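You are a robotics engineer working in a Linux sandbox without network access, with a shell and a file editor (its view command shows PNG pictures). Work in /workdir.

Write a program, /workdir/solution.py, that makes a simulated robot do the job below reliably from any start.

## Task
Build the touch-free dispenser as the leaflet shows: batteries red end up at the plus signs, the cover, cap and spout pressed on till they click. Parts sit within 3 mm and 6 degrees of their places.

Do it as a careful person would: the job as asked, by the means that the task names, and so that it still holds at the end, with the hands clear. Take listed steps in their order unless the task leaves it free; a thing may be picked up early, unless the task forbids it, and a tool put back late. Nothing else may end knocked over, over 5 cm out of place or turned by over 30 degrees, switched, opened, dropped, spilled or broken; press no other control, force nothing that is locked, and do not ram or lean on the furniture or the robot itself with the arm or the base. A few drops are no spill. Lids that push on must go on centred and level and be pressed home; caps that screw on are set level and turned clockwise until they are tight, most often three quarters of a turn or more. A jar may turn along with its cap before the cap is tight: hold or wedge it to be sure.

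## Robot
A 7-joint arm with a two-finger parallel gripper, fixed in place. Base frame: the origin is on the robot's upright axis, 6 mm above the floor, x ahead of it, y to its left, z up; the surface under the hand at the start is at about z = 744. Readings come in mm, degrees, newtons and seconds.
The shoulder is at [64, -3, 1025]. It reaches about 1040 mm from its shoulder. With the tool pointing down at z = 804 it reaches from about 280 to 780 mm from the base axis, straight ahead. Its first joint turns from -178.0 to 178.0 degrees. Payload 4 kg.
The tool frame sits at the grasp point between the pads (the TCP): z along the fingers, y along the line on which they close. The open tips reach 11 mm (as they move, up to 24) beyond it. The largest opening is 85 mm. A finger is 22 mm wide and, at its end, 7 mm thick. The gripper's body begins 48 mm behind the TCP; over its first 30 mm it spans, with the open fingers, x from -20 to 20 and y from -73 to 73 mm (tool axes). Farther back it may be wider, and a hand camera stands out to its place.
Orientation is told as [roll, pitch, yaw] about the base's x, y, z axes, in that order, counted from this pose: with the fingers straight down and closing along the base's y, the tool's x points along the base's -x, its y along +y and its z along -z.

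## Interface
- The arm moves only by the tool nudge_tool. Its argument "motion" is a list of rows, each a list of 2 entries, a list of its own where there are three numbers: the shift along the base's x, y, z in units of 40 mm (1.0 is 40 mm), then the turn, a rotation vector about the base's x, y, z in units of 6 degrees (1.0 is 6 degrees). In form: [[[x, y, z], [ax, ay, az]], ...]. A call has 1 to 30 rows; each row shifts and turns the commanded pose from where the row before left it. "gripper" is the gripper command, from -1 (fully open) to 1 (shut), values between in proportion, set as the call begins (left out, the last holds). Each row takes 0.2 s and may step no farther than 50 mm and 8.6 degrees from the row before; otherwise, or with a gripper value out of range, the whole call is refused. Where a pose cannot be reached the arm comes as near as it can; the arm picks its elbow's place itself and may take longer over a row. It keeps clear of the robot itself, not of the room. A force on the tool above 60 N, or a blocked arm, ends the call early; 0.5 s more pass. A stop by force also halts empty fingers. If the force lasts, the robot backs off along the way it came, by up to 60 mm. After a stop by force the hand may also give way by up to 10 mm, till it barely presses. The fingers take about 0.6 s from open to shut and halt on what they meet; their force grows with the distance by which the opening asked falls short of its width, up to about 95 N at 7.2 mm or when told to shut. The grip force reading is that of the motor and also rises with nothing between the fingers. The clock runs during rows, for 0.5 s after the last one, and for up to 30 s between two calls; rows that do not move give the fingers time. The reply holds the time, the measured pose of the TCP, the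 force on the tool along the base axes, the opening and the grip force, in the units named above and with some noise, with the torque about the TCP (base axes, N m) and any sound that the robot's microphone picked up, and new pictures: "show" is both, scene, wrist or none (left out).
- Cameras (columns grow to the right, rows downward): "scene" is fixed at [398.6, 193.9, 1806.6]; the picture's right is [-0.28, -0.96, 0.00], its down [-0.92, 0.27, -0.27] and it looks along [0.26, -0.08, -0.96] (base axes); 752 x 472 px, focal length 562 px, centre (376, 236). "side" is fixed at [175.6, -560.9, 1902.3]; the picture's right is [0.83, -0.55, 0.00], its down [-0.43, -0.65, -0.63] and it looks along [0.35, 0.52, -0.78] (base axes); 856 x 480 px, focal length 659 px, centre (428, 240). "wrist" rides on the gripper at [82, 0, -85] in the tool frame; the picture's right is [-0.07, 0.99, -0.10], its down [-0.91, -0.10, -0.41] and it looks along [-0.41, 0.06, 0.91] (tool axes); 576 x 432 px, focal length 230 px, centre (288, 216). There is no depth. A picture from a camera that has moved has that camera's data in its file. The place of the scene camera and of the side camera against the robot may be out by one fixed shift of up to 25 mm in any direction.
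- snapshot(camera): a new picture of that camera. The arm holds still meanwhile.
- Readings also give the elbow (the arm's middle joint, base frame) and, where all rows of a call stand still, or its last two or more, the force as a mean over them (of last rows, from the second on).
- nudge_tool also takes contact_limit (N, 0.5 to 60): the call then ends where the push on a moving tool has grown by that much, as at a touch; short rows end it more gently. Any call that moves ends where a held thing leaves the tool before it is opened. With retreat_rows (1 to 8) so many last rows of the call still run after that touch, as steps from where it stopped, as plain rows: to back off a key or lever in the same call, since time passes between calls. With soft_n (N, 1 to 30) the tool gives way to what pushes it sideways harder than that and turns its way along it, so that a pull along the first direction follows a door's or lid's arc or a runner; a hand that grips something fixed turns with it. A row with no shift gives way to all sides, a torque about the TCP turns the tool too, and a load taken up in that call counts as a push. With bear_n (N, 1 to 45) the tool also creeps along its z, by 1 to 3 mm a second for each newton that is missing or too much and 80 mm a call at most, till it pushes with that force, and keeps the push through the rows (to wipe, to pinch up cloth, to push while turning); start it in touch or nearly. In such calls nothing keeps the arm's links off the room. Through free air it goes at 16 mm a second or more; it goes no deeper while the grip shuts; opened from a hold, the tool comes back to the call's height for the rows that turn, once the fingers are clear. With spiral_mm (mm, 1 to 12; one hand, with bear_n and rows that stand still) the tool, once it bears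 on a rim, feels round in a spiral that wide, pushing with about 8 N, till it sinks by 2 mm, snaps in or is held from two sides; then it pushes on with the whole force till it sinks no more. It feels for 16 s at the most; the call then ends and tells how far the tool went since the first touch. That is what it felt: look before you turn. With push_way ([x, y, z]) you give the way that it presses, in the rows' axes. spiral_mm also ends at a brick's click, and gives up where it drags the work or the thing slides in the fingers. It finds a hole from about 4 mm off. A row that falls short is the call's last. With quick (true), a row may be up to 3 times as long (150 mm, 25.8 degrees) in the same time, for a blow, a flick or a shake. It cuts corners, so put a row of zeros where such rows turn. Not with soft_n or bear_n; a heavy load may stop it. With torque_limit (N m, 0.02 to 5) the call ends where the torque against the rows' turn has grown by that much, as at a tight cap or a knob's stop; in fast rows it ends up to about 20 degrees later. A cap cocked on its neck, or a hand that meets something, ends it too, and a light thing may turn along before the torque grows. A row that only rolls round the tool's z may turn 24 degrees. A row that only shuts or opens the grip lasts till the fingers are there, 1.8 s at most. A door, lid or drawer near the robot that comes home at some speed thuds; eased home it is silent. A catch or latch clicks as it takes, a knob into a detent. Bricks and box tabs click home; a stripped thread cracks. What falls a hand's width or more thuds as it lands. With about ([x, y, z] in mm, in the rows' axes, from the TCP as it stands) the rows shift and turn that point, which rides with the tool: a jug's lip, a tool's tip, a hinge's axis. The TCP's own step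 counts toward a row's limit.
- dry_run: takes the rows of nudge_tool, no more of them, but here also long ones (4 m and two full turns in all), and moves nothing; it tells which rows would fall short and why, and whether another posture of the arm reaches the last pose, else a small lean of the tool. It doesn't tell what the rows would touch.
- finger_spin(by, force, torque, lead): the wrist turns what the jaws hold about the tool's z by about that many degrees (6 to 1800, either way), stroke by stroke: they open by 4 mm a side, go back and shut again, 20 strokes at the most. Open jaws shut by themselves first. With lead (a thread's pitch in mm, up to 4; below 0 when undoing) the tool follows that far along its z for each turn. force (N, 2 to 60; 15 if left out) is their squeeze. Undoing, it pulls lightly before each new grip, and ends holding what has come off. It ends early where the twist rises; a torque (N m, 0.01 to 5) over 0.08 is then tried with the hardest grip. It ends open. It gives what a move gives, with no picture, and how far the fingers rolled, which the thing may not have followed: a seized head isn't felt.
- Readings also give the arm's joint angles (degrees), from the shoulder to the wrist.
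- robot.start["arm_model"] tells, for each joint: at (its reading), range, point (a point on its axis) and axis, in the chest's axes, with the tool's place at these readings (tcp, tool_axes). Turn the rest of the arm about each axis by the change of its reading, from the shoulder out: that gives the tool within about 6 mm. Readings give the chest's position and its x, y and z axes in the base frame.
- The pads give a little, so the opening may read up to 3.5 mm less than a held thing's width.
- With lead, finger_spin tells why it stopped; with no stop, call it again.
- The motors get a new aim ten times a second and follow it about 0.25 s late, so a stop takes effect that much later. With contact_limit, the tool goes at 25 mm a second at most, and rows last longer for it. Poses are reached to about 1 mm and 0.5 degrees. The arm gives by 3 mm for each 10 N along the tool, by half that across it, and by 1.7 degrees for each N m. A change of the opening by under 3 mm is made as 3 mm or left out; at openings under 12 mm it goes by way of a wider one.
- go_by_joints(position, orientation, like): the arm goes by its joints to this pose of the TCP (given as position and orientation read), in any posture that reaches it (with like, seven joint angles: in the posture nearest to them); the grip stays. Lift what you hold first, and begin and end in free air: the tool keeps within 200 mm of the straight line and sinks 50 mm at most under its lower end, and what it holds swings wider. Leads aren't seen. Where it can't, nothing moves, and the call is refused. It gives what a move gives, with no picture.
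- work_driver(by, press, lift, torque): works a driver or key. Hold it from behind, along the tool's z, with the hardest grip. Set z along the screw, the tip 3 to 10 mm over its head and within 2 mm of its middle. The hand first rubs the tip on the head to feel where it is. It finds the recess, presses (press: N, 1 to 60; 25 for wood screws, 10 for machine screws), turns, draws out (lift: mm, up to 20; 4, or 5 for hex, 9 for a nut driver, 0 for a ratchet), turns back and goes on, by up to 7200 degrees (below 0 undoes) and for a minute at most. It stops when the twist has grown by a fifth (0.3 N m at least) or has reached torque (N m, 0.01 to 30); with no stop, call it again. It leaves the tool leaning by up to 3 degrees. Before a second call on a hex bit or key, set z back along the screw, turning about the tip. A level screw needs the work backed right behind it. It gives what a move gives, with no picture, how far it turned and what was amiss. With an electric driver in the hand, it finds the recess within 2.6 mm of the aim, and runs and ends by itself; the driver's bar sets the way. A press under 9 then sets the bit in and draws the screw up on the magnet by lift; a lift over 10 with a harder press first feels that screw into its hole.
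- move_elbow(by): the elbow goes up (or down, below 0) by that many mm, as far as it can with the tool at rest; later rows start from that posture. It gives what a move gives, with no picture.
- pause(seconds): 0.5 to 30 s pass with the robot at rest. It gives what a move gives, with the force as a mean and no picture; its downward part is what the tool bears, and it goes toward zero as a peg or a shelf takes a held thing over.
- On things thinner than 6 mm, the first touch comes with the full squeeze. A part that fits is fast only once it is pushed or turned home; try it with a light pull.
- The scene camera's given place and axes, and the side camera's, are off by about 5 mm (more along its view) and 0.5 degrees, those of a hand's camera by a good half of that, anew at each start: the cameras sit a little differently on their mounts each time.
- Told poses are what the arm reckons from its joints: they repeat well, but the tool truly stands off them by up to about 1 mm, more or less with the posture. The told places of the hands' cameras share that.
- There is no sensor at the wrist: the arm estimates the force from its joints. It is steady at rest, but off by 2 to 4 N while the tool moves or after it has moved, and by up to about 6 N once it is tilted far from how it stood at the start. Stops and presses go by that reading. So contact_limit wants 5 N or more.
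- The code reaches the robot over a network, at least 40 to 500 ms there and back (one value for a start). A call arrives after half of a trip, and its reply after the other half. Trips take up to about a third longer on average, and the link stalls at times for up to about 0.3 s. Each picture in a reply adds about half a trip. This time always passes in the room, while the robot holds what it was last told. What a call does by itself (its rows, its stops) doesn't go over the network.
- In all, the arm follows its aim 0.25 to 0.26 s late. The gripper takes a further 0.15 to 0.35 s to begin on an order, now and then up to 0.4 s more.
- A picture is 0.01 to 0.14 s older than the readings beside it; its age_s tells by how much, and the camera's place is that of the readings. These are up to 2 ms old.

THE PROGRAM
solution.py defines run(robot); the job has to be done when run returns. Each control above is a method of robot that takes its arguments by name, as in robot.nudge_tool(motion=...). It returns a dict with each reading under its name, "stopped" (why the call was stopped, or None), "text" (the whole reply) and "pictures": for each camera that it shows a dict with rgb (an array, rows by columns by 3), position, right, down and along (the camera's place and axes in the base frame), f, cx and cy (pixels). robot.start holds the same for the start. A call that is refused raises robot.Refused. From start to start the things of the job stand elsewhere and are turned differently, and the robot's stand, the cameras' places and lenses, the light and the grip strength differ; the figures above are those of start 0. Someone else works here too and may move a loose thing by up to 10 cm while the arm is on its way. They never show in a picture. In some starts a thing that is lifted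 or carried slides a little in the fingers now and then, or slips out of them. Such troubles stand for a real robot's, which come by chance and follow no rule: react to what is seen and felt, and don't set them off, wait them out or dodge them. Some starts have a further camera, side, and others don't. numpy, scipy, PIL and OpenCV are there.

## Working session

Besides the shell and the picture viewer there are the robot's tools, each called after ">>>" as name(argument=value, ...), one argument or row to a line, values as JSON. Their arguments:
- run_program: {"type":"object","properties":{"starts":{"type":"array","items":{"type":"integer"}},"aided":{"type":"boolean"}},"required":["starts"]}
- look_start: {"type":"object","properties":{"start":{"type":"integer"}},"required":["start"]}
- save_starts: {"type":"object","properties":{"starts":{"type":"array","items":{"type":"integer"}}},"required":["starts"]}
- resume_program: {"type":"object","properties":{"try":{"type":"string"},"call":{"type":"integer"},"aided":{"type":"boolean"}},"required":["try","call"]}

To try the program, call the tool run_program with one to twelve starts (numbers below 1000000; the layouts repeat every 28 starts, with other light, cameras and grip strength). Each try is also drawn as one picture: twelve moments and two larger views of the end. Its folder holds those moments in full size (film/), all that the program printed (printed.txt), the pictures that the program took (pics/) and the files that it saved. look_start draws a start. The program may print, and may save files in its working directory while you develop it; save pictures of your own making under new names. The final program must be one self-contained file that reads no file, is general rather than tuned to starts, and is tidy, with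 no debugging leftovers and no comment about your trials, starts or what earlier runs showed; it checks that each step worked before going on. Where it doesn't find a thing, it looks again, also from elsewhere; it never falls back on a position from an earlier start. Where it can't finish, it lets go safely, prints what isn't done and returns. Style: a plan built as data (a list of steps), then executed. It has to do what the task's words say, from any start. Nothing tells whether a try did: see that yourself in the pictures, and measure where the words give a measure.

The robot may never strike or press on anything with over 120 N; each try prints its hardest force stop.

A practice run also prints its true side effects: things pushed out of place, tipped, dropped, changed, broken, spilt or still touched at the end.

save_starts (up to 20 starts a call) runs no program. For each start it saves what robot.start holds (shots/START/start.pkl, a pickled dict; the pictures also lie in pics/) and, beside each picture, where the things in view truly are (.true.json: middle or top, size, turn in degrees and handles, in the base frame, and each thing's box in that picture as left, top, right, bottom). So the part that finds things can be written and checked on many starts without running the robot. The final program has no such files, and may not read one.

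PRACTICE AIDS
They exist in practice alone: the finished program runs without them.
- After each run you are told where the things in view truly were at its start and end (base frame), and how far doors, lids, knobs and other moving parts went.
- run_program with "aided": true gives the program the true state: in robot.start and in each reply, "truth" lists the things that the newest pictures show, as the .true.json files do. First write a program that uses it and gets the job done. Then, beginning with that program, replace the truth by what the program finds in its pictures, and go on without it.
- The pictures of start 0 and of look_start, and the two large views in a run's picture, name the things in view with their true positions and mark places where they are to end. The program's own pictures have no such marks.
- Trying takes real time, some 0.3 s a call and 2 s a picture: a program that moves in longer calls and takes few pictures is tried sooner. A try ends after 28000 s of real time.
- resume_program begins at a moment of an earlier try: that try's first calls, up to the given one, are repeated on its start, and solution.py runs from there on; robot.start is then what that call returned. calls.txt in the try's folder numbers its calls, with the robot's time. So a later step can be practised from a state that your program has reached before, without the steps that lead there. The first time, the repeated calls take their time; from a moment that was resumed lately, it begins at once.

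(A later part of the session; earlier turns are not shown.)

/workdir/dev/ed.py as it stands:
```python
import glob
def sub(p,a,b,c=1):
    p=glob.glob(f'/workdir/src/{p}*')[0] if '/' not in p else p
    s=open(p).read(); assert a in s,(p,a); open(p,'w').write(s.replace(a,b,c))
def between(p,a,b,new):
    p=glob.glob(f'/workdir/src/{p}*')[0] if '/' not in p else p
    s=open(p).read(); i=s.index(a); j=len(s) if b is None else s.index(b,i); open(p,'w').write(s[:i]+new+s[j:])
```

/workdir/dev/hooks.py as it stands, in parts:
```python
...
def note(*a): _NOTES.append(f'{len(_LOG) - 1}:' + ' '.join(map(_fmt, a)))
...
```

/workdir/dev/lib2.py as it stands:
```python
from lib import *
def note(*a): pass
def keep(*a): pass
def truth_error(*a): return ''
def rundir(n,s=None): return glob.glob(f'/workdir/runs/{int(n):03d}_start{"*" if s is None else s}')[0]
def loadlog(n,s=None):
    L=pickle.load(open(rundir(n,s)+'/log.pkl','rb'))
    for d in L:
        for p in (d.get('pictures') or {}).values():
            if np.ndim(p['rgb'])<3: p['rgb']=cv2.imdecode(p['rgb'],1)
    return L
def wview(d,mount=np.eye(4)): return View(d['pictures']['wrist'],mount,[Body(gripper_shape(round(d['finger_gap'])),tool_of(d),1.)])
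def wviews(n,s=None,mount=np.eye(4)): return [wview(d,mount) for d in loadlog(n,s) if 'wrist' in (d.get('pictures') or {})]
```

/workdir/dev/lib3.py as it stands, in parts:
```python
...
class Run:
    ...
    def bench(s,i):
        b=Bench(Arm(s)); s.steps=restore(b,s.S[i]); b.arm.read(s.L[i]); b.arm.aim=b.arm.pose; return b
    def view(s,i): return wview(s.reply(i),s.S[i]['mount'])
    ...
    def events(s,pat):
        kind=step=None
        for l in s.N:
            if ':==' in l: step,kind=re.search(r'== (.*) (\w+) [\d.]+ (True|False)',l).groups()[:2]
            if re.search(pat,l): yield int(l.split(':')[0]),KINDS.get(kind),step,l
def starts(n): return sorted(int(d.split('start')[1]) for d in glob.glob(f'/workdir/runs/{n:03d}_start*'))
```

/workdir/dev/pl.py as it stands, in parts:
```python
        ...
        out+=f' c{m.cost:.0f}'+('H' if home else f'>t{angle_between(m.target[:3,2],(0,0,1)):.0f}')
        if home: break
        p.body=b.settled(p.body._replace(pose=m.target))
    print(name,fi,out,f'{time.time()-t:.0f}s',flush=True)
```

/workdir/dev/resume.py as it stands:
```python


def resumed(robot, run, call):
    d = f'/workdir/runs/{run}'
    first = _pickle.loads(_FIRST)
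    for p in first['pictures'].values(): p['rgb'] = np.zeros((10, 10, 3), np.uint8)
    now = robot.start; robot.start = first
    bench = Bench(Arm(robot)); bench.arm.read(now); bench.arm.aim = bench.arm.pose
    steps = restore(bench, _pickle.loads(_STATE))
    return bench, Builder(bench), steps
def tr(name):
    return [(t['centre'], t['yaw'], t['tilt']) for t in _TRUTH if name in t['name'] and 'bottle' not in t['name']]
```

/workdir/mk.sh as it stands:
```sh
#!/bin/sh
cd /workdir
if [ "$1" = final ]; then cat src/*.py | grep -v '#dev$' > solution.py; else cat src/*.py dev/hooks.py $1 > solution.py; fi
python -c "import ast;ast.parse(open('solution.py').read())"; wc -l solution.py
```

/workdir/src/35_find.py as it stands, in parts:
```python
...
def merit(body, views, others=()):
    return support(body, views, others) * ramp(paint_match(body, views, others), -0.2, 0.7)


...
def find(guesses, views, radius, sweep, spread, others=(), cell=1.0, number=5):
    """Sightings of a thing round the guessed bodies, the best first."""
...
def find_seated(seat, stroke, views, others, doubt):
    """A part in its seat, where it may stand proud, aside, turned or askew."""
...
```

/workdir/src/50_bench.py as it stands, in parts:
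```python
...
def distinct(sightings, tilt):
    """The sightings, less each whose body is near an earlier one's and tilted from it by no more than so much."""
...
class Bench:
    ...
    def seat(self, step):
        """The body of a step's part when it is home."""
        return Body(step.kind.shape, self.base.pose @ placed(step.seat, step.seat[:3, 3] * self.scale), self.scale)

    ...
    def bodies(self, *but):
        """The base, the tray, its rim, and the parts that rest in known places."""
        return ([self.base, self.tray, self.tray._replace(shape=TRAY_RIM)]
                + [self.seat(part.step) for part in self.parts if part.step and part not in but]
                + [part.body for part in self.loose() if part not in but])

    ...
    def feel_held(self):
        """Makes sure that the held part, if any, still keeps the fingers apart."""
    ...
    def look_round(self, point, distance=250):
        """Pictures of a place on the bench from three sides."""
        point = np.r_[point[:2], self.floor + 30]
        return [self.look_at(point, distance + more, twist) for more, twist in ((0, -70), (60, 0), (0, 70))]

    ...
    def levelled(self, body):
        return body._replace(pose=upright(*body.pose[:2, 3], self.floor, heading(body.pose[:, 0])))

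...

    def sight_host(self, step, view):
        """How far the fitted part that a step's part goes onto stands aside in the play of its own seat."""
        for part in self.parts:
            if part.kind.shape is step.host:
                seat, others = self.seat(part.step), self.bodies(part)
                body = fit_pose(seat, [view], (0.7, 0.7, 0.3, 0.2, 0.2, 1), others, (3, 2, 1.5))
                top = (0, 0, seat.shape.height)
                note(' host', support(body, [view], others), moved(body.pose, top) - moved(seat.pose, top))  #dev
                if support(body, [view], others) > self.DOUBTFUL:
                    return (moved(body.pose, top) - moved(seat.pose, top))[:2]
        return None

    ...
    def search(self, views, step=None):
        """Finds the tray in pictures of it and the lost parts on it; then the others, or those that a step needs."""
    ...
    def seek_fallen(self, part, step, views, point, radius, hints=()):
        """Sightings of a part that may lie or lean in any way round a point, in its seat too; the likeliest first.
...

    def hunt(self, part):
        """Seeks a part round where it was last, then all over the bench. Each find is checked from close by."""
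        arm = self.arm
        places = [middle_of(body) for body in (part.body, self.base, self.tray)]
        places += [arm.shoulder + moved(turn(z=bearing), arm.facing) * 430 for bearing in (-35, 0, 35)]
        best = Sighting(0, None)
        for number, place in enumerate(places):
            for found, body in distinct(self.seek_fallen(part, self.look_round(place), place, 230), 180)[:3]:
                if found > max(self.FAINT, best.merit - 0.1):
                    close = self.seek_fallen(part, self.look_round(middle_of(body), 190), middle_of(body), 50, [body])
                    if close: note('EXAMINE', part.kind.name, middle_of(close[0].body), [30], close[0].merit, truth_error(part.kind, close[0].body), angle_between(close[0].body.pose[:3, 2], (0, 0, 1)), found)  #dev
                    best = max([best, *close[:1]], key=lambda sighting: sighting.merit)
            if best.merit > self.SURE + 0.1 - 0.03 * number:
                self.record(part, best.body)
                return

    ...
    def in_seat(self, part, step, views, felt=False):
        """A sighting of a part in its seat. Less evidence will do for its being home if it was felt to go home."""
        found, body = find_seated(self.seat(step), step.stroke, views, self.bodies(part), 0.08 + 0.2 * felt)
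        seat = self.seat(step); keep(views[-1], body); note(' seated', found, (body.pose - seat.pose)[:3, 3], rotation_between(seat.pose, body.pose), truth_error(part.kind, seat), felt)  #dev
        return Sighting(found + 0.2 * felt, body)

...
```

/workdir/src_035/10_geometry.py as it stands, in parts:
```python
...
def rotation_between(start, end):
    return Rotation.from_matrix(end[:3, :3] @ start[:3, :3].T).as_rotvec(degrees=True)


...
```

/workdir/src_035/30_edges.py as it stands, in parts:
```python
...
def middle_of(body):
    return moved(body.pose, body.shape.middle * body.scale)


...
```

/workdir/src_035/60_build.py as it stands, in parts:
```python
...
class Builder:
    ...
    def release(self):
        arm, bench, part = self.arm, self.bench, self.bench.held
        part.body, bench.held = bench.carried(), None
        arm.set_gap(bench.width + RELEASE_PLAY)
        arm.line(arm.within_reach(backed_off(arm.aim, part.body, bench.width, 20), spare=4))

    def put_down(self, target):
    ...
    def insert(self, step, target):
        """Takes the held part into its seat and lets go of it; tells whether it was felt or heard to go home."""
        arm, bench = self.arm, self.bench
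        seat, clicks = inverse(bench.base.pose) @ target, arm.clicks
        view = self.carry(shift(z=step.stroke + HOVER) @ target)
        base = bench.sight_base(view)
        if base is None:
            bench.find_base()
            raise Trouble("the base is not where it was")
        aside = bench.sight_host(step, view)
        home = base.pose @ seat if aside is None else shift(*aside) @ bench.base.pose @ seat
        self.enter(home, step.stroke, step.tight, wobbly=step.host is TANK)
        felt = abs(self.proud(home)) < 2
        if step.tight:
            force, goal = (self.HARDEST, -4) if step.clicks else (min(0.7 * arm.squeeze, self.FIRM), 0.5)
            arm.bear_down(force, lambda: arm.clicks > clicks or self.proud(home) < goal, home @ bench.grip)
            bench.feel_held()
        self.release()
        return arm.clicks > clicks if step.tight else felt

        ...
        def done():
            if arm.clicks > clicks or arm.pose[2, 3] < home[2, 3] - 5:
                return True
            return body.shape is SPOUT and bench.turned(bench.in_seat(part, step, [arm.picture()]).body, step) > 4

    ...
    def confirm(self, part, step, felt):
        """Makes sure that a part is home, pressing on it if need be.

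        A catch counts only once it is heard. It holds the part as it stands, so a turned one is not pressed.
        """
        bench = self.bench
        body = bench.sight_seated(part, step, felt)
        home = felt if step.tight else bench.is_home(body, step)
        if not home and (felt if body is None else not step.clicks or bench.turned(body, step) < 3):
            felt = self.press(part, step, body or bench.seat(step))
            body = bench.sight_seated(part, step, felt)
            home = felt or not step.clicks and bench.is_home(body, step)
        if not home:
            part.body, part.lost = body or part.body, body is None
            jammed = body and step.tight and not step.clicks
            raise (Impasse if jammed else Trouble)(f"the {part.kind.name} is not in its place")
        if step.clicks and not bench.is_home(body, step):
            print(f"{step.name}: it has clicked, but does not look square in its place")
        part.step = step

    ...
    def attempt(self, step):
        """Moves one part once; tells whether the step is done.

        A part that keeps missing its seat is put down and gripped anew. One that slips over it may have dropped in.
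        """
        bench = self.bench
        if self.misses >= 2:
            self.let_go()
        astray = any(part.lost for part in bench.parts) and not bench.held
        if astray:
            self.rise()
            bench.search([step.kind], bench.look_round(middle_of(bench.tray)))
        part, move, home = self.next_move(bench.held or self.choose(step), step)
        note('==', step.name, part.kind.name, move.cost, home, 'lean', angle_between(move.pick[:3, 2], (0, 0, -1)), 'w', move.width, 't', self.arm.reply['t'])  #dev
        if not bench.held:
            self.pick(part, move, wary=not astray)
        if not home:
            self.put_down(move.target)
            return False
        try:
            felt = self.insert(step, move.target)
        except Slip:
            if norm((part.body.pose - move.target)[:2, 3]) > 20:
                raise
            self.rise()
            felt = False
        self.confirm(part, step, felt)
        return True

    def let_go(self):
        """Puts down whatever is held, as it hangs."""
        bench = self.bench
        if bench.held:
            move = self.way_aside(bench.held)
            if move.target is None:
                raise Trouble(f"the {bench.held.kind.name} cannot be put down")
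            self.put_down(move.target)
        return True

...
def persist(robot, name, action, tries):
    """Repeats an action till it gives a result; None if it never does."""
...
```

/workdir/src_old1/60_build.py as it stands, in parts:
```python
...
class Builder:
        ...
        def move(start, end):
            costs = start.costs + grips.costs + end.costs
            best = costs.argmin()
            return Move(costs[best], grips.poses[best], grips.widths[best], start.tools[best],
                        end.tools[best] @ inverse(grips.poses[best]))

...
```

```bash
cd /workdir && export OMP_NUM_THREADS=1 PYTHONPATH=$PYTHONPATH:dev; python - <<'E'
from ed import *
sub('50','def hunt(self, part):','def hunt(self, part, step):')
sub('50','''            for found, body in distinct(self.seek_fallen(part, self.look_round(place), place, 230), 180)[:3]:
                if found > max(self.FAINT, best.merit - 0.1):
                    close = self.seek_fallen(part, self.look_round(middle_of(body), 190), middle_of(body), 50, [body])
''','''            for found, body in distinct(self.seek_fallen(part, step, self.look_round(place), place, 230), 180)[:3]:
                if found > max(self.FAINT, best.merit - 0.1):
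                    spot = middle_of(body)
                    close = self.seek_fallen(part, step, self.look_round(spot, 190), spot, 50, [body])
''')
sub('50','''    def sight_host(self, step, view):''','''    def follow_base(self, views):
        """Takes up a slight shift of the base, which may slide along with a part that is pushed into it."""
        others = self.bodies()[1:]
        found, base = find([self.base], views, 20, 16, (3, 3, 0.1, 0.1, 0.1, 2), others, number=3)[0]
        if found > max(self.DOUBTFUL, merit(self.base, views, others)) + 0.1:
            note(' FOLLOW', found, merit(self.base, views, others), (base.pose - self.base.pose)[:3, 3], rotation_between(self.base.pose, base.pose))  #dev
            self.base = self.levelled(base)

    def sight_host(self, step, view):''')
sub('50','''        found, body = find_seated(self.seat(step), step.stroke''','''        self.follow_base(views)
        found, body = find_seated(self.seat(step), step.stroke''')
sub('60','bench.search([step.kind], bench.look_round(middle_of(bench.tray)))','bench.search(bench.look_round(middle_of(bench.tray)), step)')
sub('60','''home @ bench.grip)
            bench.feel_held()
        self.release()''','''home @ bench.grip)
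        self.release()''')
between('60','        if not home:\n            self.put_down(move.target)','    def let_go','''        if home:
            self.confirm(part, step, self.insert(step, move.target))
        else:
            self.put_down(move.target)
        return home

''')
sub('60','''        """Moves one part once; tells whether the step is done.

        A part that keeps missing its seat is put down and gripped anew. One that slips over it may have dropped in.
        """''','''        """Moves one part once; tells whether the step is done. One that keeps missing its seat is gripped anew."""''')
E
./mk.sh; cat > /tmp/t.py <<'E'
from lib3 import *
import time
lib.note=lambda *a: print('     ',*[np.round(x,2) if not isinstance(x,str) else x for x in a]) if 'FOLLOW' in a[0] else None
def test(n,s,calls,stepname,felt=False):
    r=Run(n,s); b=r.bench(calls[-1]); step=r.steps[stepname]; part=[p for p in b.parts if p.kind is step.kind][0]
    t=time.time(); f,body=b.in_seat(part,step,[r.view(i) for i in calls],felt); seat=b.seat(step)
    print(s,calls,stepname,round(f,2),(body.pose-seat.pose)[:3,3].round(1),rotation_between(seat.pose,body.pose).round(1),round(time.time()-t,1))
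test(35,141,[234],'grille'); test(35,142,[168],'pump'); test(35,142,[170,172,174],'pump'); test(35,139,[146],'cover',True)
for s in starts(35):
    r=Run(35,s); out=[]
    for i,kind,step,l in r.events(' seated'):
        b=r.bench(i); b.follow_base([r.view(i)])
        if step=='grille': test(35,s,[i],step,True); test(35,s,[i],step,False)
E
python /tmp/t.py
```

```text
1895 solution.py
141 [234] grille 0.86 [  3.1 -11.2   4.4] [-9.  -2.1 -0.1] 0.7
       FOLLOW 0.85 0.49 [-3.27  1.56 -0.01] [-0.02 -0.02 -0.1 ]
142 [168] pump 0.94 [-0.3  0.2 -0.2] [ 0.3  0.8 -1. ] 0.2
       FOLLOW 0.86 0.36 [-3.74  1.44 -0.15] [-0.04  0.1  -0.05]
142 [170, 172, 174] pump 0.91 [-0.1  0.5 -0.9] [ 0.5  0.4 -0.8] 0.6
       FOLLOW 0.86 0.34 [-0.38 -3.42 -0.01] [-0.01  0.13 -4.37]
139 [146] cover 0.74 [0.7 0.8 0. ] [ 0.4 -0.2  3.4] 1.0
       FOLLOW 0.92 0.82 [-0.18 -0.18 -0.05] [0.09 0.07 0.11]
       FOLLOW 0.95 0.84 [-0.04 -0.31  0.01] [-0.01 -0.01 -0.24]
135 [236] grille 1.11 [ 0.3 -0.3 -0.5] [ 0.8  0.  -0.2] 0.2
135 [236] grille 0.91 [ 0.3 -0.3 -0.5] [ 0.8  0.  -0.2] 0.2
       FOLLOW 0.76 0.65 [-0.27  0.06  0.01] [ 0.05 -0.    0.19]
       FOLLOW 0.78 0.67 [-0.3  -0.07  0.01] [0.06 0.   0.18]
       FOLLOW 0.94 0.62 [ 0.56  0.16 -0.11] [ 0.02  0.08 -0.07]
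       FOLLOW 0.92 0.71 [ 0.06  0.41 -0.05] [-0.07 -0.02  0.02]
136 [214] grille 1.18 [ 0.6 -0.1 -0.8] [-0.1 -0.2  0.2] 0.2
136 [214] grille 0.98 [ 0.6 -0.1 -0.8] [-0.1 -0.2  0.2] 0.2
       FOLLOW 0.89 0.78 [ 0.11 -0.21 -0.16] [-0.07 -0.01 -0.05]
       FOLLOW 0.89 0.78 [ 0.11 -0.21 -0.16] [-0.07 -0.01 -0.05]
137 [229] grille 1.18 [ 0.4 -0.3 -0.8] [-0.1 -0.1  0.3] 0.2
       FOLLOW 0.89 0.78 [ 0.11 -0.21 -0.16] [-0.07 -0.01 -0.05]
137 [229] grille 0.98 [ 0.4 -0.3 -0.8] [-0.1 -0.1  0.3] 0.2
       FOLLOW 0.95 0.72 [ 0.08  0.42 -0.19] [-0.    0.07 -0.03]
       FOLLOW 0.99 0.88 [-0.05  0.42 -0.09] [-0.01  0.1  -0.05]
       FOLLOW 0.98 0.85 [-0.09  0.48 -0.05] [-0.05  0.07 -0.04]
       FOLLOW 0.99 0.87 [-0.37 -0.26 -0.09] [0.02 0.08 0.31]
138 [268] grille 1.11 [ 0.   0.1 -0.8] [-0.5 -0.4 -0. ] 0.2
138 [268] grille 0.91 [ 0.   0.1 -0.8] [-0.5 -0.4 -0. ] 0.2
       FOLLOW 0.86 0.34 [-0.38 -3.42 -0.01] [-0.01  0.13 -4.37]
       FOLLOW 0.81 0.68 [0.37 0.62 0.01] [ 0.04  0.11 -0.12]
139 [239] grille 1.15 [ 0.2  0.3 -0. ] [-0.   0.2  0.4] 0.2
139 [239] grille 0.95 [ 0.2  0.3 -0. ] [-0.   0.2  0.4] 0.2
       FOLLOW 0.88 0.74 [-0.35 -0.32  0.03] [ 0.06  0.04 -0.07]
       FOLLOW 0.98 0.75 [ 0.14 -0.23 -0.17] [-0.06 -0.01 -0.03]
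       FOLLOW 0.98 0.75 [ 0.14 -0.23 -0.17] [-0.06 -0.01 -0.03]
140 [215] grille 1.2 [ 0.1 -0.3 -0.8] [-0.4 -0.2  0.1] 0.2
       FOLLOW 0.98 0.75 [ 0.14 -0.23 -0.17] [-0.06 -0.01 -0.03]
140 [215] grille 1.0 [ 0.1 -0.3 -0.8] [-0.4 -0.2  0.1] 0.2
       FOLLOW 0.82 0.58 [-0.07 -0.73 -0.19] [ 0.02  0.08 -0.13]
       FOLLOW 0.95 0.81 [-0.07 -0.22 -0.03] [ 0.18  0.07 -0.07]
       FOLLOW 0.93 0.74 [ 0.14 -0.1  -0.08] [ 0.2   0.07 -0.02]
141 [234] grille 0.91 [-0.4 -0.1 -0.1] [-0.1 -0.4 -0.1] 0.2
141 [234] grille 0.86 [  3.1 -11.2   4.4] [-9.  -2.1 -0.1] 0.7
       FOLLOW 0.95 0.79 [ 0.12  0.29 -0.03] [-0.02  0.06 -0.  ]
       FOLLOW 0.85 0.49 [-3.27  1.56 -0.01] [-0.02 -0.02 -0.1 ]
       FOLLOW 0.85 0.34 [-4.08  1.8  -0.03] [-0.04  0.06 -0.02]
       FOLLOW 0.95 0.76 [ 0.32 -0.29 -0.05] [-0.06 -0.04  0.  ]
       FOLLOW 0.93 0.71 [ 0.16  0.86 -0.02] [-0.01 -0.01 -0.58]
       FOLLOW 0.91 0.77 [ 0.07  0.47 -0.02] [-0.03  0.01 -0.73]
       FOLLOW 0.91 0.61 [ 0.21  0.99 -0.01] [ 0.05 -0.   -0.38]
       FOLLOW 0.91 0.67 [ 0.12 -0.4  -0.16] [-0.05 -0.07 -0.06]
       FOLLOW 0.91 0.67 [ 0.12 -0.4  -0.16] [-0.05 -0.07 -0.06]
143 [290] grille 1.2 [ 0.3 -0.6 -1. ] [-0.1 -0.4  0.1] 0.2
       FOLLOW 0.91 0.67 [ 0.12 -0.4  -0.16] [-0.05 -0.07 -0.06]
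143 [290] grille 1.0 [ 0.3 -0.6 -1. ] [-0.1 -0.4  0.1] 0.2
       FOLLOW 0.98 0.87 [-0.04 -0.39 -0.04] [ 0.1  -0.07 -0.04]
       FOLLOW 0.95 0.72 [ 0.71 -0.27 -0.02] [ 0.08 -0.   -0.03]
144 [268] grille 1.2 [ 0.1  0.2 -0.8] [-0.1 -0.2 -0.2] 0.2
144 [268] grille 1.0 [ 0.1  0.2 -0.8] [-0.1 -0.2 -0.2] 0.2
       FOLLOW 0.98 0.7 [ 0.57  0.28 -0.06] [0.12 0.03 0.03]
       FOLLOW 0.94 0.73 [ 0.58  0.32 -0.04] [ 0.13  0.05 -0.08]
       FOLLOW 0.87 0.7 [-0.27  0.56 -0.14] [-0.02 -0.    0.06]
       FOLLOW 0.96 0.78 [ 0.    0.24 -0.15] [ 0.1  -0.04 -0.  ]
       FOLLOW 0.96 0.78 [ 0.    0.24 -0.15] [ 0.1  -0.04 -0.  ]
145 [250] grille 1.14 [ 0.4  0.2 -0.9] [ 0.5 -0.2  0.3] 0.2
       FOLLOW 0.96 0.78 [ 0.    0.24 -0.15] [ 0.1  -0.04 -0.  ]
145 [250] grille 0.94 [ 0.4  0.2 -0.9] [ 0.5 -0.2  0.3] 0.2
       FOLLOW 0.89 0.79 [-0.31 -0.3   0.02] [ 0.04  0.02 -0.13]
146 [340] grille 1.17 [-0.  -0.3 -0.9] [-0.1 -0.4 -0.3] 0.2
146 [340] grille 0.97 [-0.  -0.3 -0.9] [-0.1 -0.4 -0.3] 0.2
```

```bash
cd /workdir && cat dev/rs.py; ls dev/t_*.py; cat dev/t_drop.py; for f in $(ls -t dev/t_*.py | head -3); do echo "## $f"; cat $f; done
```

```text
import sys,pickle,glob
run,call,test=sys.argv[1:4]
L=pickle.load(open(f'runs/{run}/log.pkl','rb')); S=pickle.load(open(f'runs/{run}/states.pkl','rb'))
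f=L[0]
for p in f['pictures'].values(): p['rgb']=None
s=''.join(open(x).read() for x in sorted(glob.glob('src/*.py'))+['dev/hooks.py','dev/resume.py'])
s+=f'\n_FIRST={pickle.dumps(f)!r}\n_STATE={pickle.dumps(S[min(int(call)+1,max(S))])!r}\n'+open(test).read()+f'\ndef _run(robot): test(robot,*resumed(robot,"{run}",{call}))\n'
open('solution.py','w').write(s)
dev/t_cap.py
dev/t_cap2.py
dev/t_cap3.py
dev/t_cap4.py
dev/t_drop.py
dev/t_flip.py
dev/t_rim.py
def _run(robot):
    bench = Bench(Arm(robot)); builder = Builder(bench); arm = bench.arm
    rng = np.random.default_rng(int(abs(robot.start['position'][0]) * 10))
    plan = plan_for(bench.survey()); armed = [False]; carry = builder.carry
    def dropping(pose):
        if armed[0]:
            armed[0] = False; part = bench.held; how = rng.choice(['low', 'way', 'way', 'seat'])
            high = how == 'way'; f = rng.uniform(0.2, 0.8) * high
            p = arm.aim[:3, 3] * (1 - f) + (pose @ bench.grip)[:3, 3] * f
            p[2] = bench.ceiling() + bench.hang(arm.aim) if high else p[2] + 15
            w = rng.uniform(0, 6.28)
            if how == 'seat': carry(pose)
            else: arm.travel(arm.within_reach(nudged(placed(arm.aim, p), (0, 0, 0, *10 * np.array([np.cos(w), np.sin(w)]), 0))), p[2])
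            part.body = bench.carried(); arm.set_gap(bench.width + 8); arm.follow([], still=6)
            part.lost, part.fallen, bench.held = True, True, None
            note('DROPPED', part.kind.name, how, truth_error(part.kind, part.body))
            raise Slip('practice drop')
        return carry(pose)
    builder.carry = dropping; done = set()
    for step in plan:
        if step.host is not BASE and step.host not in done: continue
        armed[0] = step.name not in ('battery 2', 'battery 4')
        ok = persist(robot, step.name, lambda: builder.attempt(step), 8)
        note('RESULT', step.name, ok)
        if ok: done.add(step.kind.shape)
        else:
            persist(robot, 'x', builder.let_go, 2)
            bench.parts = [p for p in bench.parts if not (p.lost and p.fallen)]
## dev/t_rim.py
def test(robot,bench,builder,steps):
    arm=bench.arm; step=steps['battery 1']; seat=bench.seat(step); stroke=40*bench.scale
    home=placed(bench.carried().pose,seat.pose[:3,3]); home=shift(.5,1.0,0)@home; tool=home@bench.grip
    def T():
        t=min((t for t in _TRUTH if t['name']=='battery'),key=lambda t:norm(np.array(t['centre'])-middle_of(bench.carried())))
        return f"tilt{t['tilt']} up{t['centre'][2]-middle_of(bench.carried())[2]:.0f}"
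    def spiral(n,w=3):
        arm.follow([],still=2,bear_n=n,spiral_mm=w,push_way=[0,0,-1])
    def wrig(): builder.wriggle(home)
    ways=WAYS(spiral,wrig)
    for name,way in ways:
        for off in OFFS:
            o=tool[:3,:3]@np.r_[off,0]
            builder.line_up(shift(*o[:2])@home,stroke)
            arm.sink(tool[2,3]+stroke-6,pace=PACE); p=builder.proud(home); t0=arm.reply['t']; out=f'{name} {off} touch {p-stroke:.1f} {T()}'
            if p>stroke-3:
                for k in range(2):
                    way(); out+=f' | {builder.proud(home):.0f} {T()} {arm.reply["t"]-t0:.0f}s'
                    if builder.proud(home)<stroke-12: break
            print(out)
            if builder.proud(home)>stroke-4.5 and p>stroke-3:
                arm.line(shift(z=8)@arm.aim); builder.line_up(home,stroke); arm.sink(tool[2,3]+stroke-6,pace=1); spiral(6)
                if builder.proud(home)>stroke-12: print('stuck'); return
            builder.lower(home); w=arm.opening; arm.set_gap(bench.width+7); arm.line(tool,still=2); arm.line(shift(*(tool-arm.pose)[:3,3])@arm.aim,still=2); arm.set_gap(w); arm.follow([],still=2)
            bench.grip=inverse(home)@arm.pose; arm.line(shift(z=stroke+6)@arm.aim,pace=6)
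## dev/t_drop.py
def _run(robot):
    bench = Bench(Arm(robot)); builder = Builder(bench); arm = bench.arm
    rng = np.random.default_rng(int(abs(robot.start['position'][0]) * 10))
    plan = plan_for(bench.survey()); armed = [False]; carry = builder.carry
    def dropping(pose):
        if armed[0]:
            armed[0] = False; part = bench.held; how = rng.choice(['low', 'way', 'way', 'seat'])
            high = how == 'way'; f = rng.uniform(0.2, 0.8) * high
            p = arm.aim[:3, 3] * (1 - f) + (pose @ bench.grip)[:3, 3] * f
            p[2] = bench.ceiling() + bench.hang(arm.aim) if high else p[2] + 15
            w = rng.uniform(0, 6.28)
            if how == 'seat': carry(pose)
            else: arm.travel(arm.within_reach(nudged(placed(arm.aim, p), (0, 0, 0, *10 * np.array([np.cos(w), np.sin(w)]), 0))), p[2])
            part.body = bench.carried(); arm.set_gap(bench.width + 8); arm.follow([], still=6)
            part.lost, part.fallen, bench.held = True, True, None
            note('DROPPED', part.kind.name, how, truth_error(part.kind, part.body))
            raise Slip('practice drop')
        return carry(pose)
    builder.carry = dropping; done = set()
    for step in plan:
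        if step.host is not BASE and step.host not in done: continue
        armed[0] = step.name not in ('battery 2', 'battery 4')
        ok = persist(robot, step.name, lambda: builder.attempt(step), 8)
        note('RESULT', step.name, ok)
        if ok: done.add(step.kind.shape)
        else:
            persist(robot, 'x', builder.let_go, 2)
            bench.parts = [p for p in bench.parts if not (p.lost and p.fallen)]
## dev/t_flip.py
def _run(robot):
    bench = Bench(Arm(robot)); builder = Builder(bench)
    plan = plan_for(bench.survey())
    for name in ("cover", "grille", "cap", "strainer", "spout"):
        step = next(s for s in plan if s.name == name)
        part = builder.choose(step); every = grips_of(part.kind, bench.scale)
        try:
            goal = builder.stages(part, UPSIDE_DOWN)
            righting = builder.fitting(part, every, goal[0], turns=12)
            move = builder.by_way_of(builder.stages(part, part.kind.falls[0]), part, builder.grips_now(part), righting)
            note('== FLIP1', name, move.cost, False)
            if not np.isfinite(move.cost): continue
            builder.pick(part, move, False); builder.put_down(move.target)
            move = builder.way_aside(part, UPSIDE_DOWN)
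            note('== FLIP2', name, move.cost, False)
            if not np.isfinite(move.cost): continue
            builder.pick(part, move, False); builder.put_down(move.target)
            for twist in (-70, 0, 70):
                v = bench.look_at(middle_of(part.body), 170, twist); keep(v, part.body)
            note('FLIPPED', truth_error(part.kind, part.body))
        except Trouble as t:
            note('TROUBLE', t); builder.let_go()
```

```bash
cd /workdir && cat dev/resume.py; cat > dev/t_on.py <<'E'
def test(robot,bench,builder,steps):
    for p in bench.parts: p.fallen = p.lost
    done={p.step.name for p in bench.parts if p.step}
    for step in [s for s in steps.values() if s.name not in done][:1]:
        print(step.name, persist(robot, step.name, lambda: builder.attempt(step), 6))
E
python dev/rs.py 035_start141 231 dev/t_on.py
```

```text
def resumed(robot, run, call):
    d = f'/workdir/runs/{run}'
    first = _pickle.loads(_FIRST)
    for p in first['pictures'].values(): p['rgb'] = np.zeros((10, 10, 3), np.uint8)
    now = robot.start; robot.start = first
    bench = Bench(Arm(robot)); bench.arm.read(now); bench.arm.aim = bench.arm.pose
    steps = restore(bench, _pickle.loads(_STATE))
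    return bench, Builder(bench), steps
def tr(name):
    return [(t['centre'], t['yaw'], t['tilt']) for t in _TRUTH if name in t['name'] and 'bottle' not in t['name']]
```

>>> resume_program(
  try="035_start141",
  call=231,
)

```text
start 141: the program ran to its end; ended at 667 s after 44 calls; force stops 0; side effects: none; picture: runs/036_start141/film.png
truly, at the start (base frame, mm): dispenser base middle [627.0, -96.0, 782.0], turned -75.0 degrees; battery middle [629.0, 256.0, 782.0], turned -12.0 degrees; battery middle [596.0, 236.0, 782.0], turned -89.0 degrees; battery middle [613.0, 188.0, 782.0], turned 71.0 degrees; battery middle [605.0, 153.0, 782.0], turned 100.0 degrees; drip grille middle [747.0, 118.0, 765.0], turned -106.0 degrees; pump cartridge middle [664.0, 128.0, 794.0], turned -27.0 degrees; soap tank middle [797.0, 201.0, 807.0], turned -139.0 degrees; tank strainer middle [571.0, 100.0, 776.0], turned -178.0 degrees; battery cover middle [683.0, 203.0, 763.0], turned -96.0 degrees; tank cap middle [665.0, 70.0, 770.0], turned -111.0 degrees; dispenser spout middle [742.0, 59.0, 791.0], turned -103.0 degrees; dispenser parts tray middle [696.0, 155.0, 765.0], turned -103.0 degrees; white spray button middle [698.0, 329.0, 861.0], slid to -0.0 (shut 0.0, open 5.0); spray hood middle [698.0, 329.0, 857.0], turned 14.0 degrees; spray top middle [698.0, 329.0, 805.0], turned 14.0 degrees
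truly, at the end (base frame, mm): dispenser base middle [627.0, -96.0, 782.0], turned -75.0 degrees; battery middle [723.0, -99.0, 796.0], turned -79.0 degrees; battery middle [713.0, -62.0, 796.0], turned -164.0 degrees; battery middle [718.0, -81.0, 796.0], turned 56.0 degrees; battery middle [708.0, -45.0, 796.0], turned 70.0 degrees; drip grille middle [557.0, -114.0, 767.0], turned 105.0 degrees; pump cartridge middle [615.0, -100.0, 812.0], turned -74.0 degrees; soap tank middle [797.0, 201.0, 807.0], turned -139.0 degrees; tank strainer middle [571.0, 100.0, 776.0], turned -178.0 degrees; battery cover middle [715.0, -72.0, 819.0], turned 105.0 degrees; tank cap middle [665.0, 70.0, 770.0], turned -111.0 degrees; dispenser spout middle [741.0, 59.0, 791.0], turned -103.0 degrees; jar lid middle [585.0, -318.0, 781.0], turned -47.0 degrees; travel jar middle [585.0, -318.0, 768.0], turned -47.0 degrees; dosing cup middle [823.0, -238.0, 776.0], turned -81.0 degrees; sponge middle [740.0, -342.0, 768.0]
truly, parts that move: white spray button slides from 0 (shut) to 5 (open) mm: -0 at the start, -0 to -0 on the way, -0 at the end; blue spray button slides from 0 (shut) to 5 (open) mm: -0 at the start, -0 to -0 on the way, -0 at the end
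grille True
```

```bash
cd /workdir && sed "s/how = rng.choice(.*/how = 'seat'/; s/if how == 'seat': carry(pose)/if how == 'seat': carry(shift(*rng.normal(0, 0.7, 2), -9) @ pose)/" dev/t_drop.py > dev/t_seat.py && ./mk.sh dev/t_seat.py
```

```text
1923 solution.py
```

>>> run_program(
  starts=[135,136,140],
  aided=true,
)

```text
start 135: the program ran to its end; ended at 2447 s after 747 calls; force stops 0; side effects: none; picture: runs/037_start135/film.png
truly, at the start (base frame, mm): dispenser base middle [690.0, -203.0, 777.0], turned 70.0 degrees; battery middle [667.0, 165.0, 777.0], turned 1.0 degrees; battery middle [664.0, 131.0, 777.0], turned -124.0 degrees; battery middle [662.0, 96.0, 777.0], turned 38.0 degrees; battery middle [659.0, 61.0, 777.0], turned 20.0 degrees; drip grille middle [813.0, 53.0, 760.0], turned -58.0 degrees; pump cartridge middle [715.0, 70.0, 789.0], turned -54.0 degrees; soap tank middle [836.0, 147.0, 802.0], turned 62.0 degrees; tank strainer middle [657.0, 20.0, 772.0], turned -39.0 degrees; battery cover middle [731.0, 149.0, 759.0], turned -166.0 degrees; tank cap middle [707.0, -11.0, 765.0], turned 159.0 degrees; dispenser spout middle [807.0, -10.0, 786.0], turned -94.0 degrees
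truly, at the end (base frame, mm): dispenser base middle [734.0, -240.0, 777.0], turned 119.0 degrees; battery middle [660.0, -292.0, 792.0], turned 118.0 degrees; battery middle [642.0, -260.0, 792.0], turned -10.0 degrees; battery middle [669.0, -309.0, 792.0], turned 69.0 degrees; battery middle [650.0, -276.0, 792.0], turned 3.0 degrees; drip grille middle [797.0, -206.0, 762.0], turned -61.0 degrees; pump cartridge middle [745.0, -234.0, 807.0], turned 120.0 degrees; soap tank middle [699.0, -261.0, 833.0], turned 119.0 degrees; tank strainer middle [699.0, -261.0, 873.0], turned 11.0 degrees; battery cover middle [655.0, -284.0, 814.0], turned -61.0 degrees; tank cap middle [699.0, -260.0, 884.0], turned 70.0 degrees; dispenser spout middle [769.0, -221.0, 867.0], turned 119.0 degrees; jar lid middle [665.0, -386.0, 776.0], turned -48.0 degrees; sponge middle [771.0, -369.0, 764.0]; dosing cup middle [872.0, -218.0, 772.0], turned -37.0 degrees; bottle cap middle [778.0, -509.0, 829.0], turned -75.0 degrees
truly, parts that move: white spray button slides from 0 (shut) to 5 (open) mm: -0 at the start, -0 to -0 on the way, -0 at the end; blue spray button slides from 0 (shut) to 5 (open) mm: -0 at the start, -0 to -0 on the way, -0 at the end; pump swivel turns from 0 (shut) to 360 (open) degrees: 0 at the start, 0 to 0 on the way, 0 at the end
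battery 1: practice drop
battery 3: practice drop
cover: practice drop
pump: practice drop
pump: the base is not where it was
grille: practice drop
tank: practice drop
strainer: practice drop
cap: practice drop
spout: practice drop

start 136: the program ran to its end; ended at 2140 s after 697 calls; force stops 0; side effects: none; picture: runs/037_start136/film.png
truly, at the start (base frame, mm): dispenser base middle [666.0, -124.0, 770.0], turned -124.0 degrees; battery middle [668.0, 212.0, 770.0], turned 150.0 degrees; battery middle [640.0, 187.0, 770.0], turned -42.0 degrees; battery middle [614.0, 166.0, 770.0], turned -174.0 degrees; battery middle [608.0, 138.0, 770.0], turned -142.0 degrees; drip grille middle [762.0, 109.0, 754.0], turned 167.0 degrees; pump cartridge middle [694.0, 114.0, 781.0], turned 61.0 degrees; soap tank middle [800.0, 175.0, 793.0], turned -40.0 degrees; tank strainer middle [610.0, 60.0, 765.0], turned 140.0 degrees; battery cover middle [705.0, 165.0, 753.0], turned 13.0 degrees; tank cap middle [676.0, 56.0, 759.0], turned 53.0 degrees; dispenser spout middle [762.0, 48.0, 778.0], turned -99.0 degrees; white spray button middle [731.0, 326.0, 851.0], slid to -0.0 (shut 0.0, open 5.0); spray hood middle [731.0, 326.0, 848.0], turned 21.0 degrees; dispenser parts tray middle [713.0, 132.0, 755.0], turned -99.0 degrees; spray top middle [731.0, 326.0, 795.0], turned 21.0 degrees
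truly, at the end (base frame, mm): dispenser base middle [666.0, -124.0, 770.0], turned -124.0 degrees; battery middle [722.0, -191.0, 783.0], turned -153.0 degrees; battery middle [740.0, -162.0, 783.0], turned 14.0 degrees; battery middle [749.0, -149.0, 783.0], turned -92.0 degrees; battery middle [731.0, -177.0, 783.0], turned -8.0 degrees; drip grille middle [612.0, -87.0, 756.0], turned -123.0 degrees; pump cartridge middle [657.0, -117.0, 798.0], turned -123.0 degrees; soap tank middle [698.0, -144.0, 821.0], turned -124.0 degrees; tank strainer middle [699.0, -144.0, 859.0], turned -109.0 degrees; battery cover middle [735.0, -170.0, 804.0], turned -124.0 degrees; tank cap middle [698.0, -144.0, 868.0], turned -24.0 degrees; dispenser spout middle [636.0, -103.0, 853.0], turned -124.0 degrees; dosing cup middle [846.0, -151.0, 766.0], turned -71.0 degrees; jar lid middle [631.0, -318.0, 771.0], turned -14.0 degrees; travel jar middle [631.0, -318.0, 758.0], turned -14.0 degrees; sponge middle [739.0, -341.0, 758.0]
truly, parts that move: white spray button slides from 0 (shut) to 5 (open) mm: -0 at the start, -0 to -0 on the way, -0 at the end; blue spray button slides from 0 (shut) to 5 (open) mm: -0 at the start, -0 to -0 on the way, -0 at the end
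battery 1: practice drop
battery 1: the battery is not where it was
battery 3: practice drop
cover: practice drop
pump: practice drop
grille: practice drop
tank: practice drop
strainer: practice drop
cap: practice drop
spout: practice drop

start 140: the program ran to its end; ended at 3729 s after 905 calls; force stops 0; side effects: none; picture: runs/037_start140/film.png
truly, at the start (base frame, mm): dispenser base middle [639.0, -77.0, 775.0], turned -158.0 degrees; battery middle [637.0, 294.0, 775.0], turned 54.0 degrees; battery middle [627.0, 260.0, 775.0], turned 5.0 degrees; battery middle [618.0, 226.0, 775.0], turned 36.0 degrees; battery middle [609.0, 191.0, 775.0], turned 179.0 degrees; drip grille middle [762.0, 170.0, 758.0], turned 138.0 degrees; pump cartridge middle [653.0, 169.0, 787.0], turned -22.0 degrees; soap tank middle [787.0, 248.0, 800.0], turned -46.0 degrees; tank strainer middle [576.0, 154.0, 769.0], turned -114.0 degrees; battery cover middle [688.0, 224.0, 756.0], turned 156.0 degrees; tank cap middle [651.0, 112.0, 763.0], turned 38.0 degrees; dispenser spout middle [744.0, 92.0, 784.0], turned -105.0 degrees; dispenser parts tray middle [701.0, 190.0, 758.0], turned -105.0 degrees
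truly, at the end (base frame, mm): dispenser base middle [639.0, -77.0, 775.0], turned -158.0 degrees; battery middle [682.0, -158.0, 790.0], turned 74.0 degrees; battery middle [648.0, -172.0, 790.0], turned 27.0 degrees; battery middle [665.0, -165.0, 790.0], turned 149.0 degrees; battery middle [700.0, -151.0, 790.0], turned -105.0 degrees; drip grille middle [611.0, -10.0, 760.0], turned 22.0 degrees; pump cartridge middle [634.0, -65.0, 806.0], turned -158.0 degrees; soap tank middle [655.0, -115.0, 832.0], turned -157.0 degrees; tank strainer middle [655.0, -116.0, 873.0], turned -56.0 degrees; battery cover middle [674.0, -161.0, 813.0], turned -157.0 degrees; tank cap middle [655.0, -115.0, 883.0], turned -48.0 degrees; dispenser spout middle [609.0, 10.0, 770.0], turned -165.0 degrees; dispenser parts tray middle [700.0, 190.0, 758.0], turned -105.0 degrees
truly, parts that move: white spray button slides from 0 (shut) to 5 (open) mm: -0 at the start, -0 to -0 on the way, -0 at the end; blue spray button slides from 0 (shut) to 5 (open) mm: -0 at the start, -0 to -0 on the way, -0 at the end
battery 1: practice drop
battery 3: practice drop
cover: practice drop
pump: practice drop
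grille: practice drop
tank: practice drop
strainer: practice drop
cap: practice drop
spout: practice drop
spout: the spout is not where it was
spout: the spout is not in the fingers
spout: no spout is to be found
```

```bash
cd /workdir && for s in 135 136 140; do echo "## $s"; grep -E 'DROPPED|EXAMINE|RESULT|TROUBLE [^p]|heard' runs/037_start$s/notes.txt | sed 's/\[[-0-9. ]*\] \[30\]//' | cut -c1-100; done | head -150
```

```text
## 135
35:DROPPED battery seat T[-0.7,-1.0,-46.2] t0
57:EXAMINE battery  0.76 T[-0.2,-0.0,0.5] t0 0.46 0.81
77:RESULT battery 1 True
99:RESULT battery 2 True
116:DROPPED battery seat T[-0.0,1.7,-47.1] t0
138:EXAMINE battery  0.83 T[0.0,0.9,0.1] t0 0.48 0.85
162:RESULT battery 3 True
186:RESULT battery 4 True
201:DROPPED cover seat T[0.0,0.0,-17.0] y-1 t0
223:EXAMINE cover  0.64 T[0.2,-0.4,0.7] y0 t0 1.14 0.68
237:EXAMINE cover  0.68 T[0.4,-0.4,1.2] y-0 t0 0.35 0.80
250:EXAMINE cover  0.53 T[-276.7,-215.7,47.5] y-17 t0 1.45 0.64
256:EXAMINE cover  0.66 T[-184.1,-370.9,44.2] y73 t0 88.63 0.66
269:EXAMINE cover  0.70 T[0.4,-0.4,0.8] y0 t0 1.37 0.75
288:   >> heard=snap
292:RESULT cover True
309:DROPPED pump seat T[2.3,-0.4,-18.9] y0 t5
331:EXAMINE pump  0.68 T[0.8,-0.2,0.2] y0 t5 6.89 0.76
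345:EXAMINE pump  0.67 T[0.9,-0.1,0.4] y0 t5 6.84 0.75
375:   >> heard=thud
376:TROUBLE the base is not where it was
422:RESULT pump True
443:DROPPED grille seat T[6.4,1.1,-15.8] y0 t0
465:EXAMINE grille  0.93 T[0.1,0.5,-1.0] y0 t0 1.10 0.95
489:RESULT grille True
505:DROPPED tank seat T[0.3,0.1,-31.5] y-0 t0
527:EXAMINE tank  0.77 T[-0.6,-0.2,-0.3] y-0 t0 0.12 0.84
548:RESULT tank True
563:DROPPED strainer seat T[-0.6,-1.0,-37.6] t0
585:EXAMINE strainer  0.93 T[0.1,-0.3,-1.1] t0 0.27 0.91
605:RESULT strainer True
621:DROPPED cap seat T[-0.1,0.7,-23.7] t0
643:EXAMINE cap  0.90 T[-0.4,0.1,-1.3] t0 0.70 0.87
670:   >> heard=snap
671:   >> heard=pop
674:RESULT cap True
690:DROPPED spout seat T[-30.4,17.3,-39.9] y6 t44
712:EXAMINE spout  0.83 T[-0.9,0.5,1.0] y0 t44 43.45 0.80
743:   >> heard=snap
747:RESULT spout True
## 136
35:DROPPED battery seat T[58.2,99.0,-80.5] t90
56:EXAMINE battery  0.91 T[0.3,-0.0,0.3] t90 89.08 0.87
65:TROUBLE the battery is not where it was
87:EXAMINE battery  0.98 T[-0.0,-0.6,0.8] t90 87.50 0.93
135:RESULT battery 1 True
159:RESULT battery 2 True
176:DROPPED battery seat T[1.1,-0.2,-46.4] t0
198:EXAMINE battery  0.87 T[0.4,-0.3,1.1] t0 0.15 0.85
217:RESULT battery 3 True
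238:RESULT battery 4 True
255:DROPPED cover seat T[0.5,1.0,-16.4] y-0 t0
277:EXAMINE cover  0.89 T[0.2,-0.0,1.3] y0 t0 1.84 0.90
303:   >> heard=snap
307:RESULT cover True
324:DROPPED pump seat T[0.5,2.4,-10.9] y-0 t1
346:EXAMINE pump  0.85 T[-0.3,-0.1,1.5] y-0 t1 1.06 0.85
387:RESULT pump True
404:DROPPED grille seat T[0.2,-1.2,-13.7] y-0 t0
426:EXAMINE grille  0.99 T[0.1,-0.6,0.8] y-0 t0 0.59 1.00
448:RESULT grille True
463:DROPPED tank seat T[-0.6,0.7,-30.2] y0 t0
485:EXAMINE tank  0.83 T[-0.4,0.3,1.0] y0 t0 0.19 0.90
507:RESULT tank True
525:DROPPED strainer seat T[0.9,0.1,-35.3] t0
547:EXAMINE strainer  0.93 T[0.2,-0.6,1.5] t0 0.17 0.91
569:RESULT strainer True
585:DROPPED cap seat T[-1.6,-1.0,-21.8] t0
607:EXAMINE cap  0.94 T[0.3,-0.5,1.2] t0 0.74 0.91
629:   >> heard=snap
633:RESULT cap True
649:DROPPED spout seat T[-2.3,1.0,-19.6] y1 t6
671:EXAMINE spout  0.81 T[-0.1,-0.5,2.0] y-0 t6 6.27 0.86
693:   >> heard=snap
697:RESULT spout True
## 140
36:DROPPED battery seat T[0.8,-1.4,-46.5] t0
58:EXAMINE battery  0.89 T[-0.0,-0.3,0.6] t0 0.26 0.87
77:RESULT battery 1 True
98:RESULT battery 2 True
115:DROPPED battery seat T[-0.3,0.3,-46.6] t0
137:EXAMINE battery  0.89 T[0.5,0.6,0.4] t0 0.25 0.97
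156:RESULT battery 3 True
181:RESULT battery 4 True
197:DROPPED cover seat T[1.5,-0.8,-16.0] y-0 t0
219:EXAMINE cover  0.85 T[0.4,-0.5,0.2] y-0 t0 0.73 0.81
237:   >> heard=snap
241:RESULT cover True
258:DROPPED pump seat T[0.8,-0.5,-11.0] y0 t1
280:EXAMINE pump  0.78 T[0.5,-0.0,0.5] y-0 t1 0.45 0.81
335:RESULT pump True
352:DROPPED grille seat T[0.5,-0.7,-11.8] y2 t9
374:EXAMINE grille  0.91 T[1.2,-1.8,1.7] y1 t9 1.31 0.91
397:RESULT grille True
414:DROPPED tank seat T[0.2,0.7,-30.4] y-0 t0
436:EXAMINE tank  0.78 T[-0.3,0.1,0.7] y-0 t0 0.10 0.88
457:RESULT tank True
472:DROPPED strainer seat T[0.8,-0.1,-36.1] t0
494:EXAMINE strainer  0.93 T[0.2,-0.1,0.5] t0 0.32 0.93
513:RESULT strainer True
529:DROPPED cap seat T[-1.1,0.4,-22.3] t0
551:EXAMINE cap  0.94 T[-0.5,0.4,0.0] t0 0.72 0.91
571:   >> heard=snap
575:RESULT cap True
591:DROPPED spout seat T[-15.6,49.8,-115.7] y-7 t61
613:EXAMINE spout  0.53 T[-9.5,22.8,-71.5] y172 t61 178.82 0.53
620:EXAMINE spout  0.46 T[-77.1,98.8,-70.9] y-8 t61 178.62 0.52
633:EXAMINE spout  0.49 T[10.6,-126.4,0.7] y45 t61 89.81 0.60
647:EXAMINE spout  0.50 T[-46.9,7.9,-44.6] y-45 t61 97.26 0.54
653:EXAMINE spout  0.49 T[13.0,-123.7,12.2] y74 t61 89.33 0.50
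660:EXAMINE spout  0.60 T[-159.5,-82.2,13.2] y-136 t61 91.89 0.46
679:EXAMINE spout  0.63 T[7.7,-240.3,-25.5] y-150 t61 3.65 0.60
690:TROUBLE the spout is not where it was
711:EXAMINE spout  0.55 T[15.8,-229.4,11.4] y-150 t61 45.47 0.57
718:EXAMINE spout  0.62 T[14.3,-236.0,9.2] y-152 t61 45.29 0.58
731:EXAMINE spout  0.51 T[2.1,-121.0,3.5] y102 t61 87.86 0.58
758:EXAMINE spout  0.62 T[7.9,-238.9,-25.6] y-150 t61 3.92 0.61
765:EXAMINE spout  0.59 T[-13.3,21.1,-69.2] y173 t61 179.35 0.58
779:EXAMINE spout  0.37 T[77.2,-196.8,12.6] y81 t61 90.65 0.54
786:EXAMINE spout  0.62 T[13.8,-230.1,-38.2] y30 t61 176.56 0.53
798:TROUBLE the spout is not in the fingers
819:EXAMINE spout  0.58 T[-8.3,-281.1,-25.3] y-148 t61 1.57 0.57
826:EXAMINE spout  0.56 T[-8.6,-281.6,-25.9] y-149 t61 0.75 0.54
833:EXAMINE spout  0.56 T[-17.4,7.8,-41.7] y-43 t61 81.61 0.58
846:EXAMINE spout  0.57 T[-10.1,20.7,-76.6] y172 t61 178.34 0.51
852:EXAMINE spout  0.54 T[16.4,-130.1,15.3] y-151 t61 93.02 0.56
866:EXAMINE spout  0.52 T[-65.7,71.6,-69.8] y-9 t61 177.45 0.58
872:EXAMINE spout  0.57 T[16.5,-134.2,2.8] y23 t61 74.87 0.48
891:EXAMINE spout  0.58 T[18.1,-206.3,-24.2] y-150 t61 5.54 0.62
898:EXAMINE spout  0.52 T[-9.8,21.8,-70.5] y177 t61 178.46 0.49
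905:TROUBLE no spout is to be found
905:RESULT spout None
```

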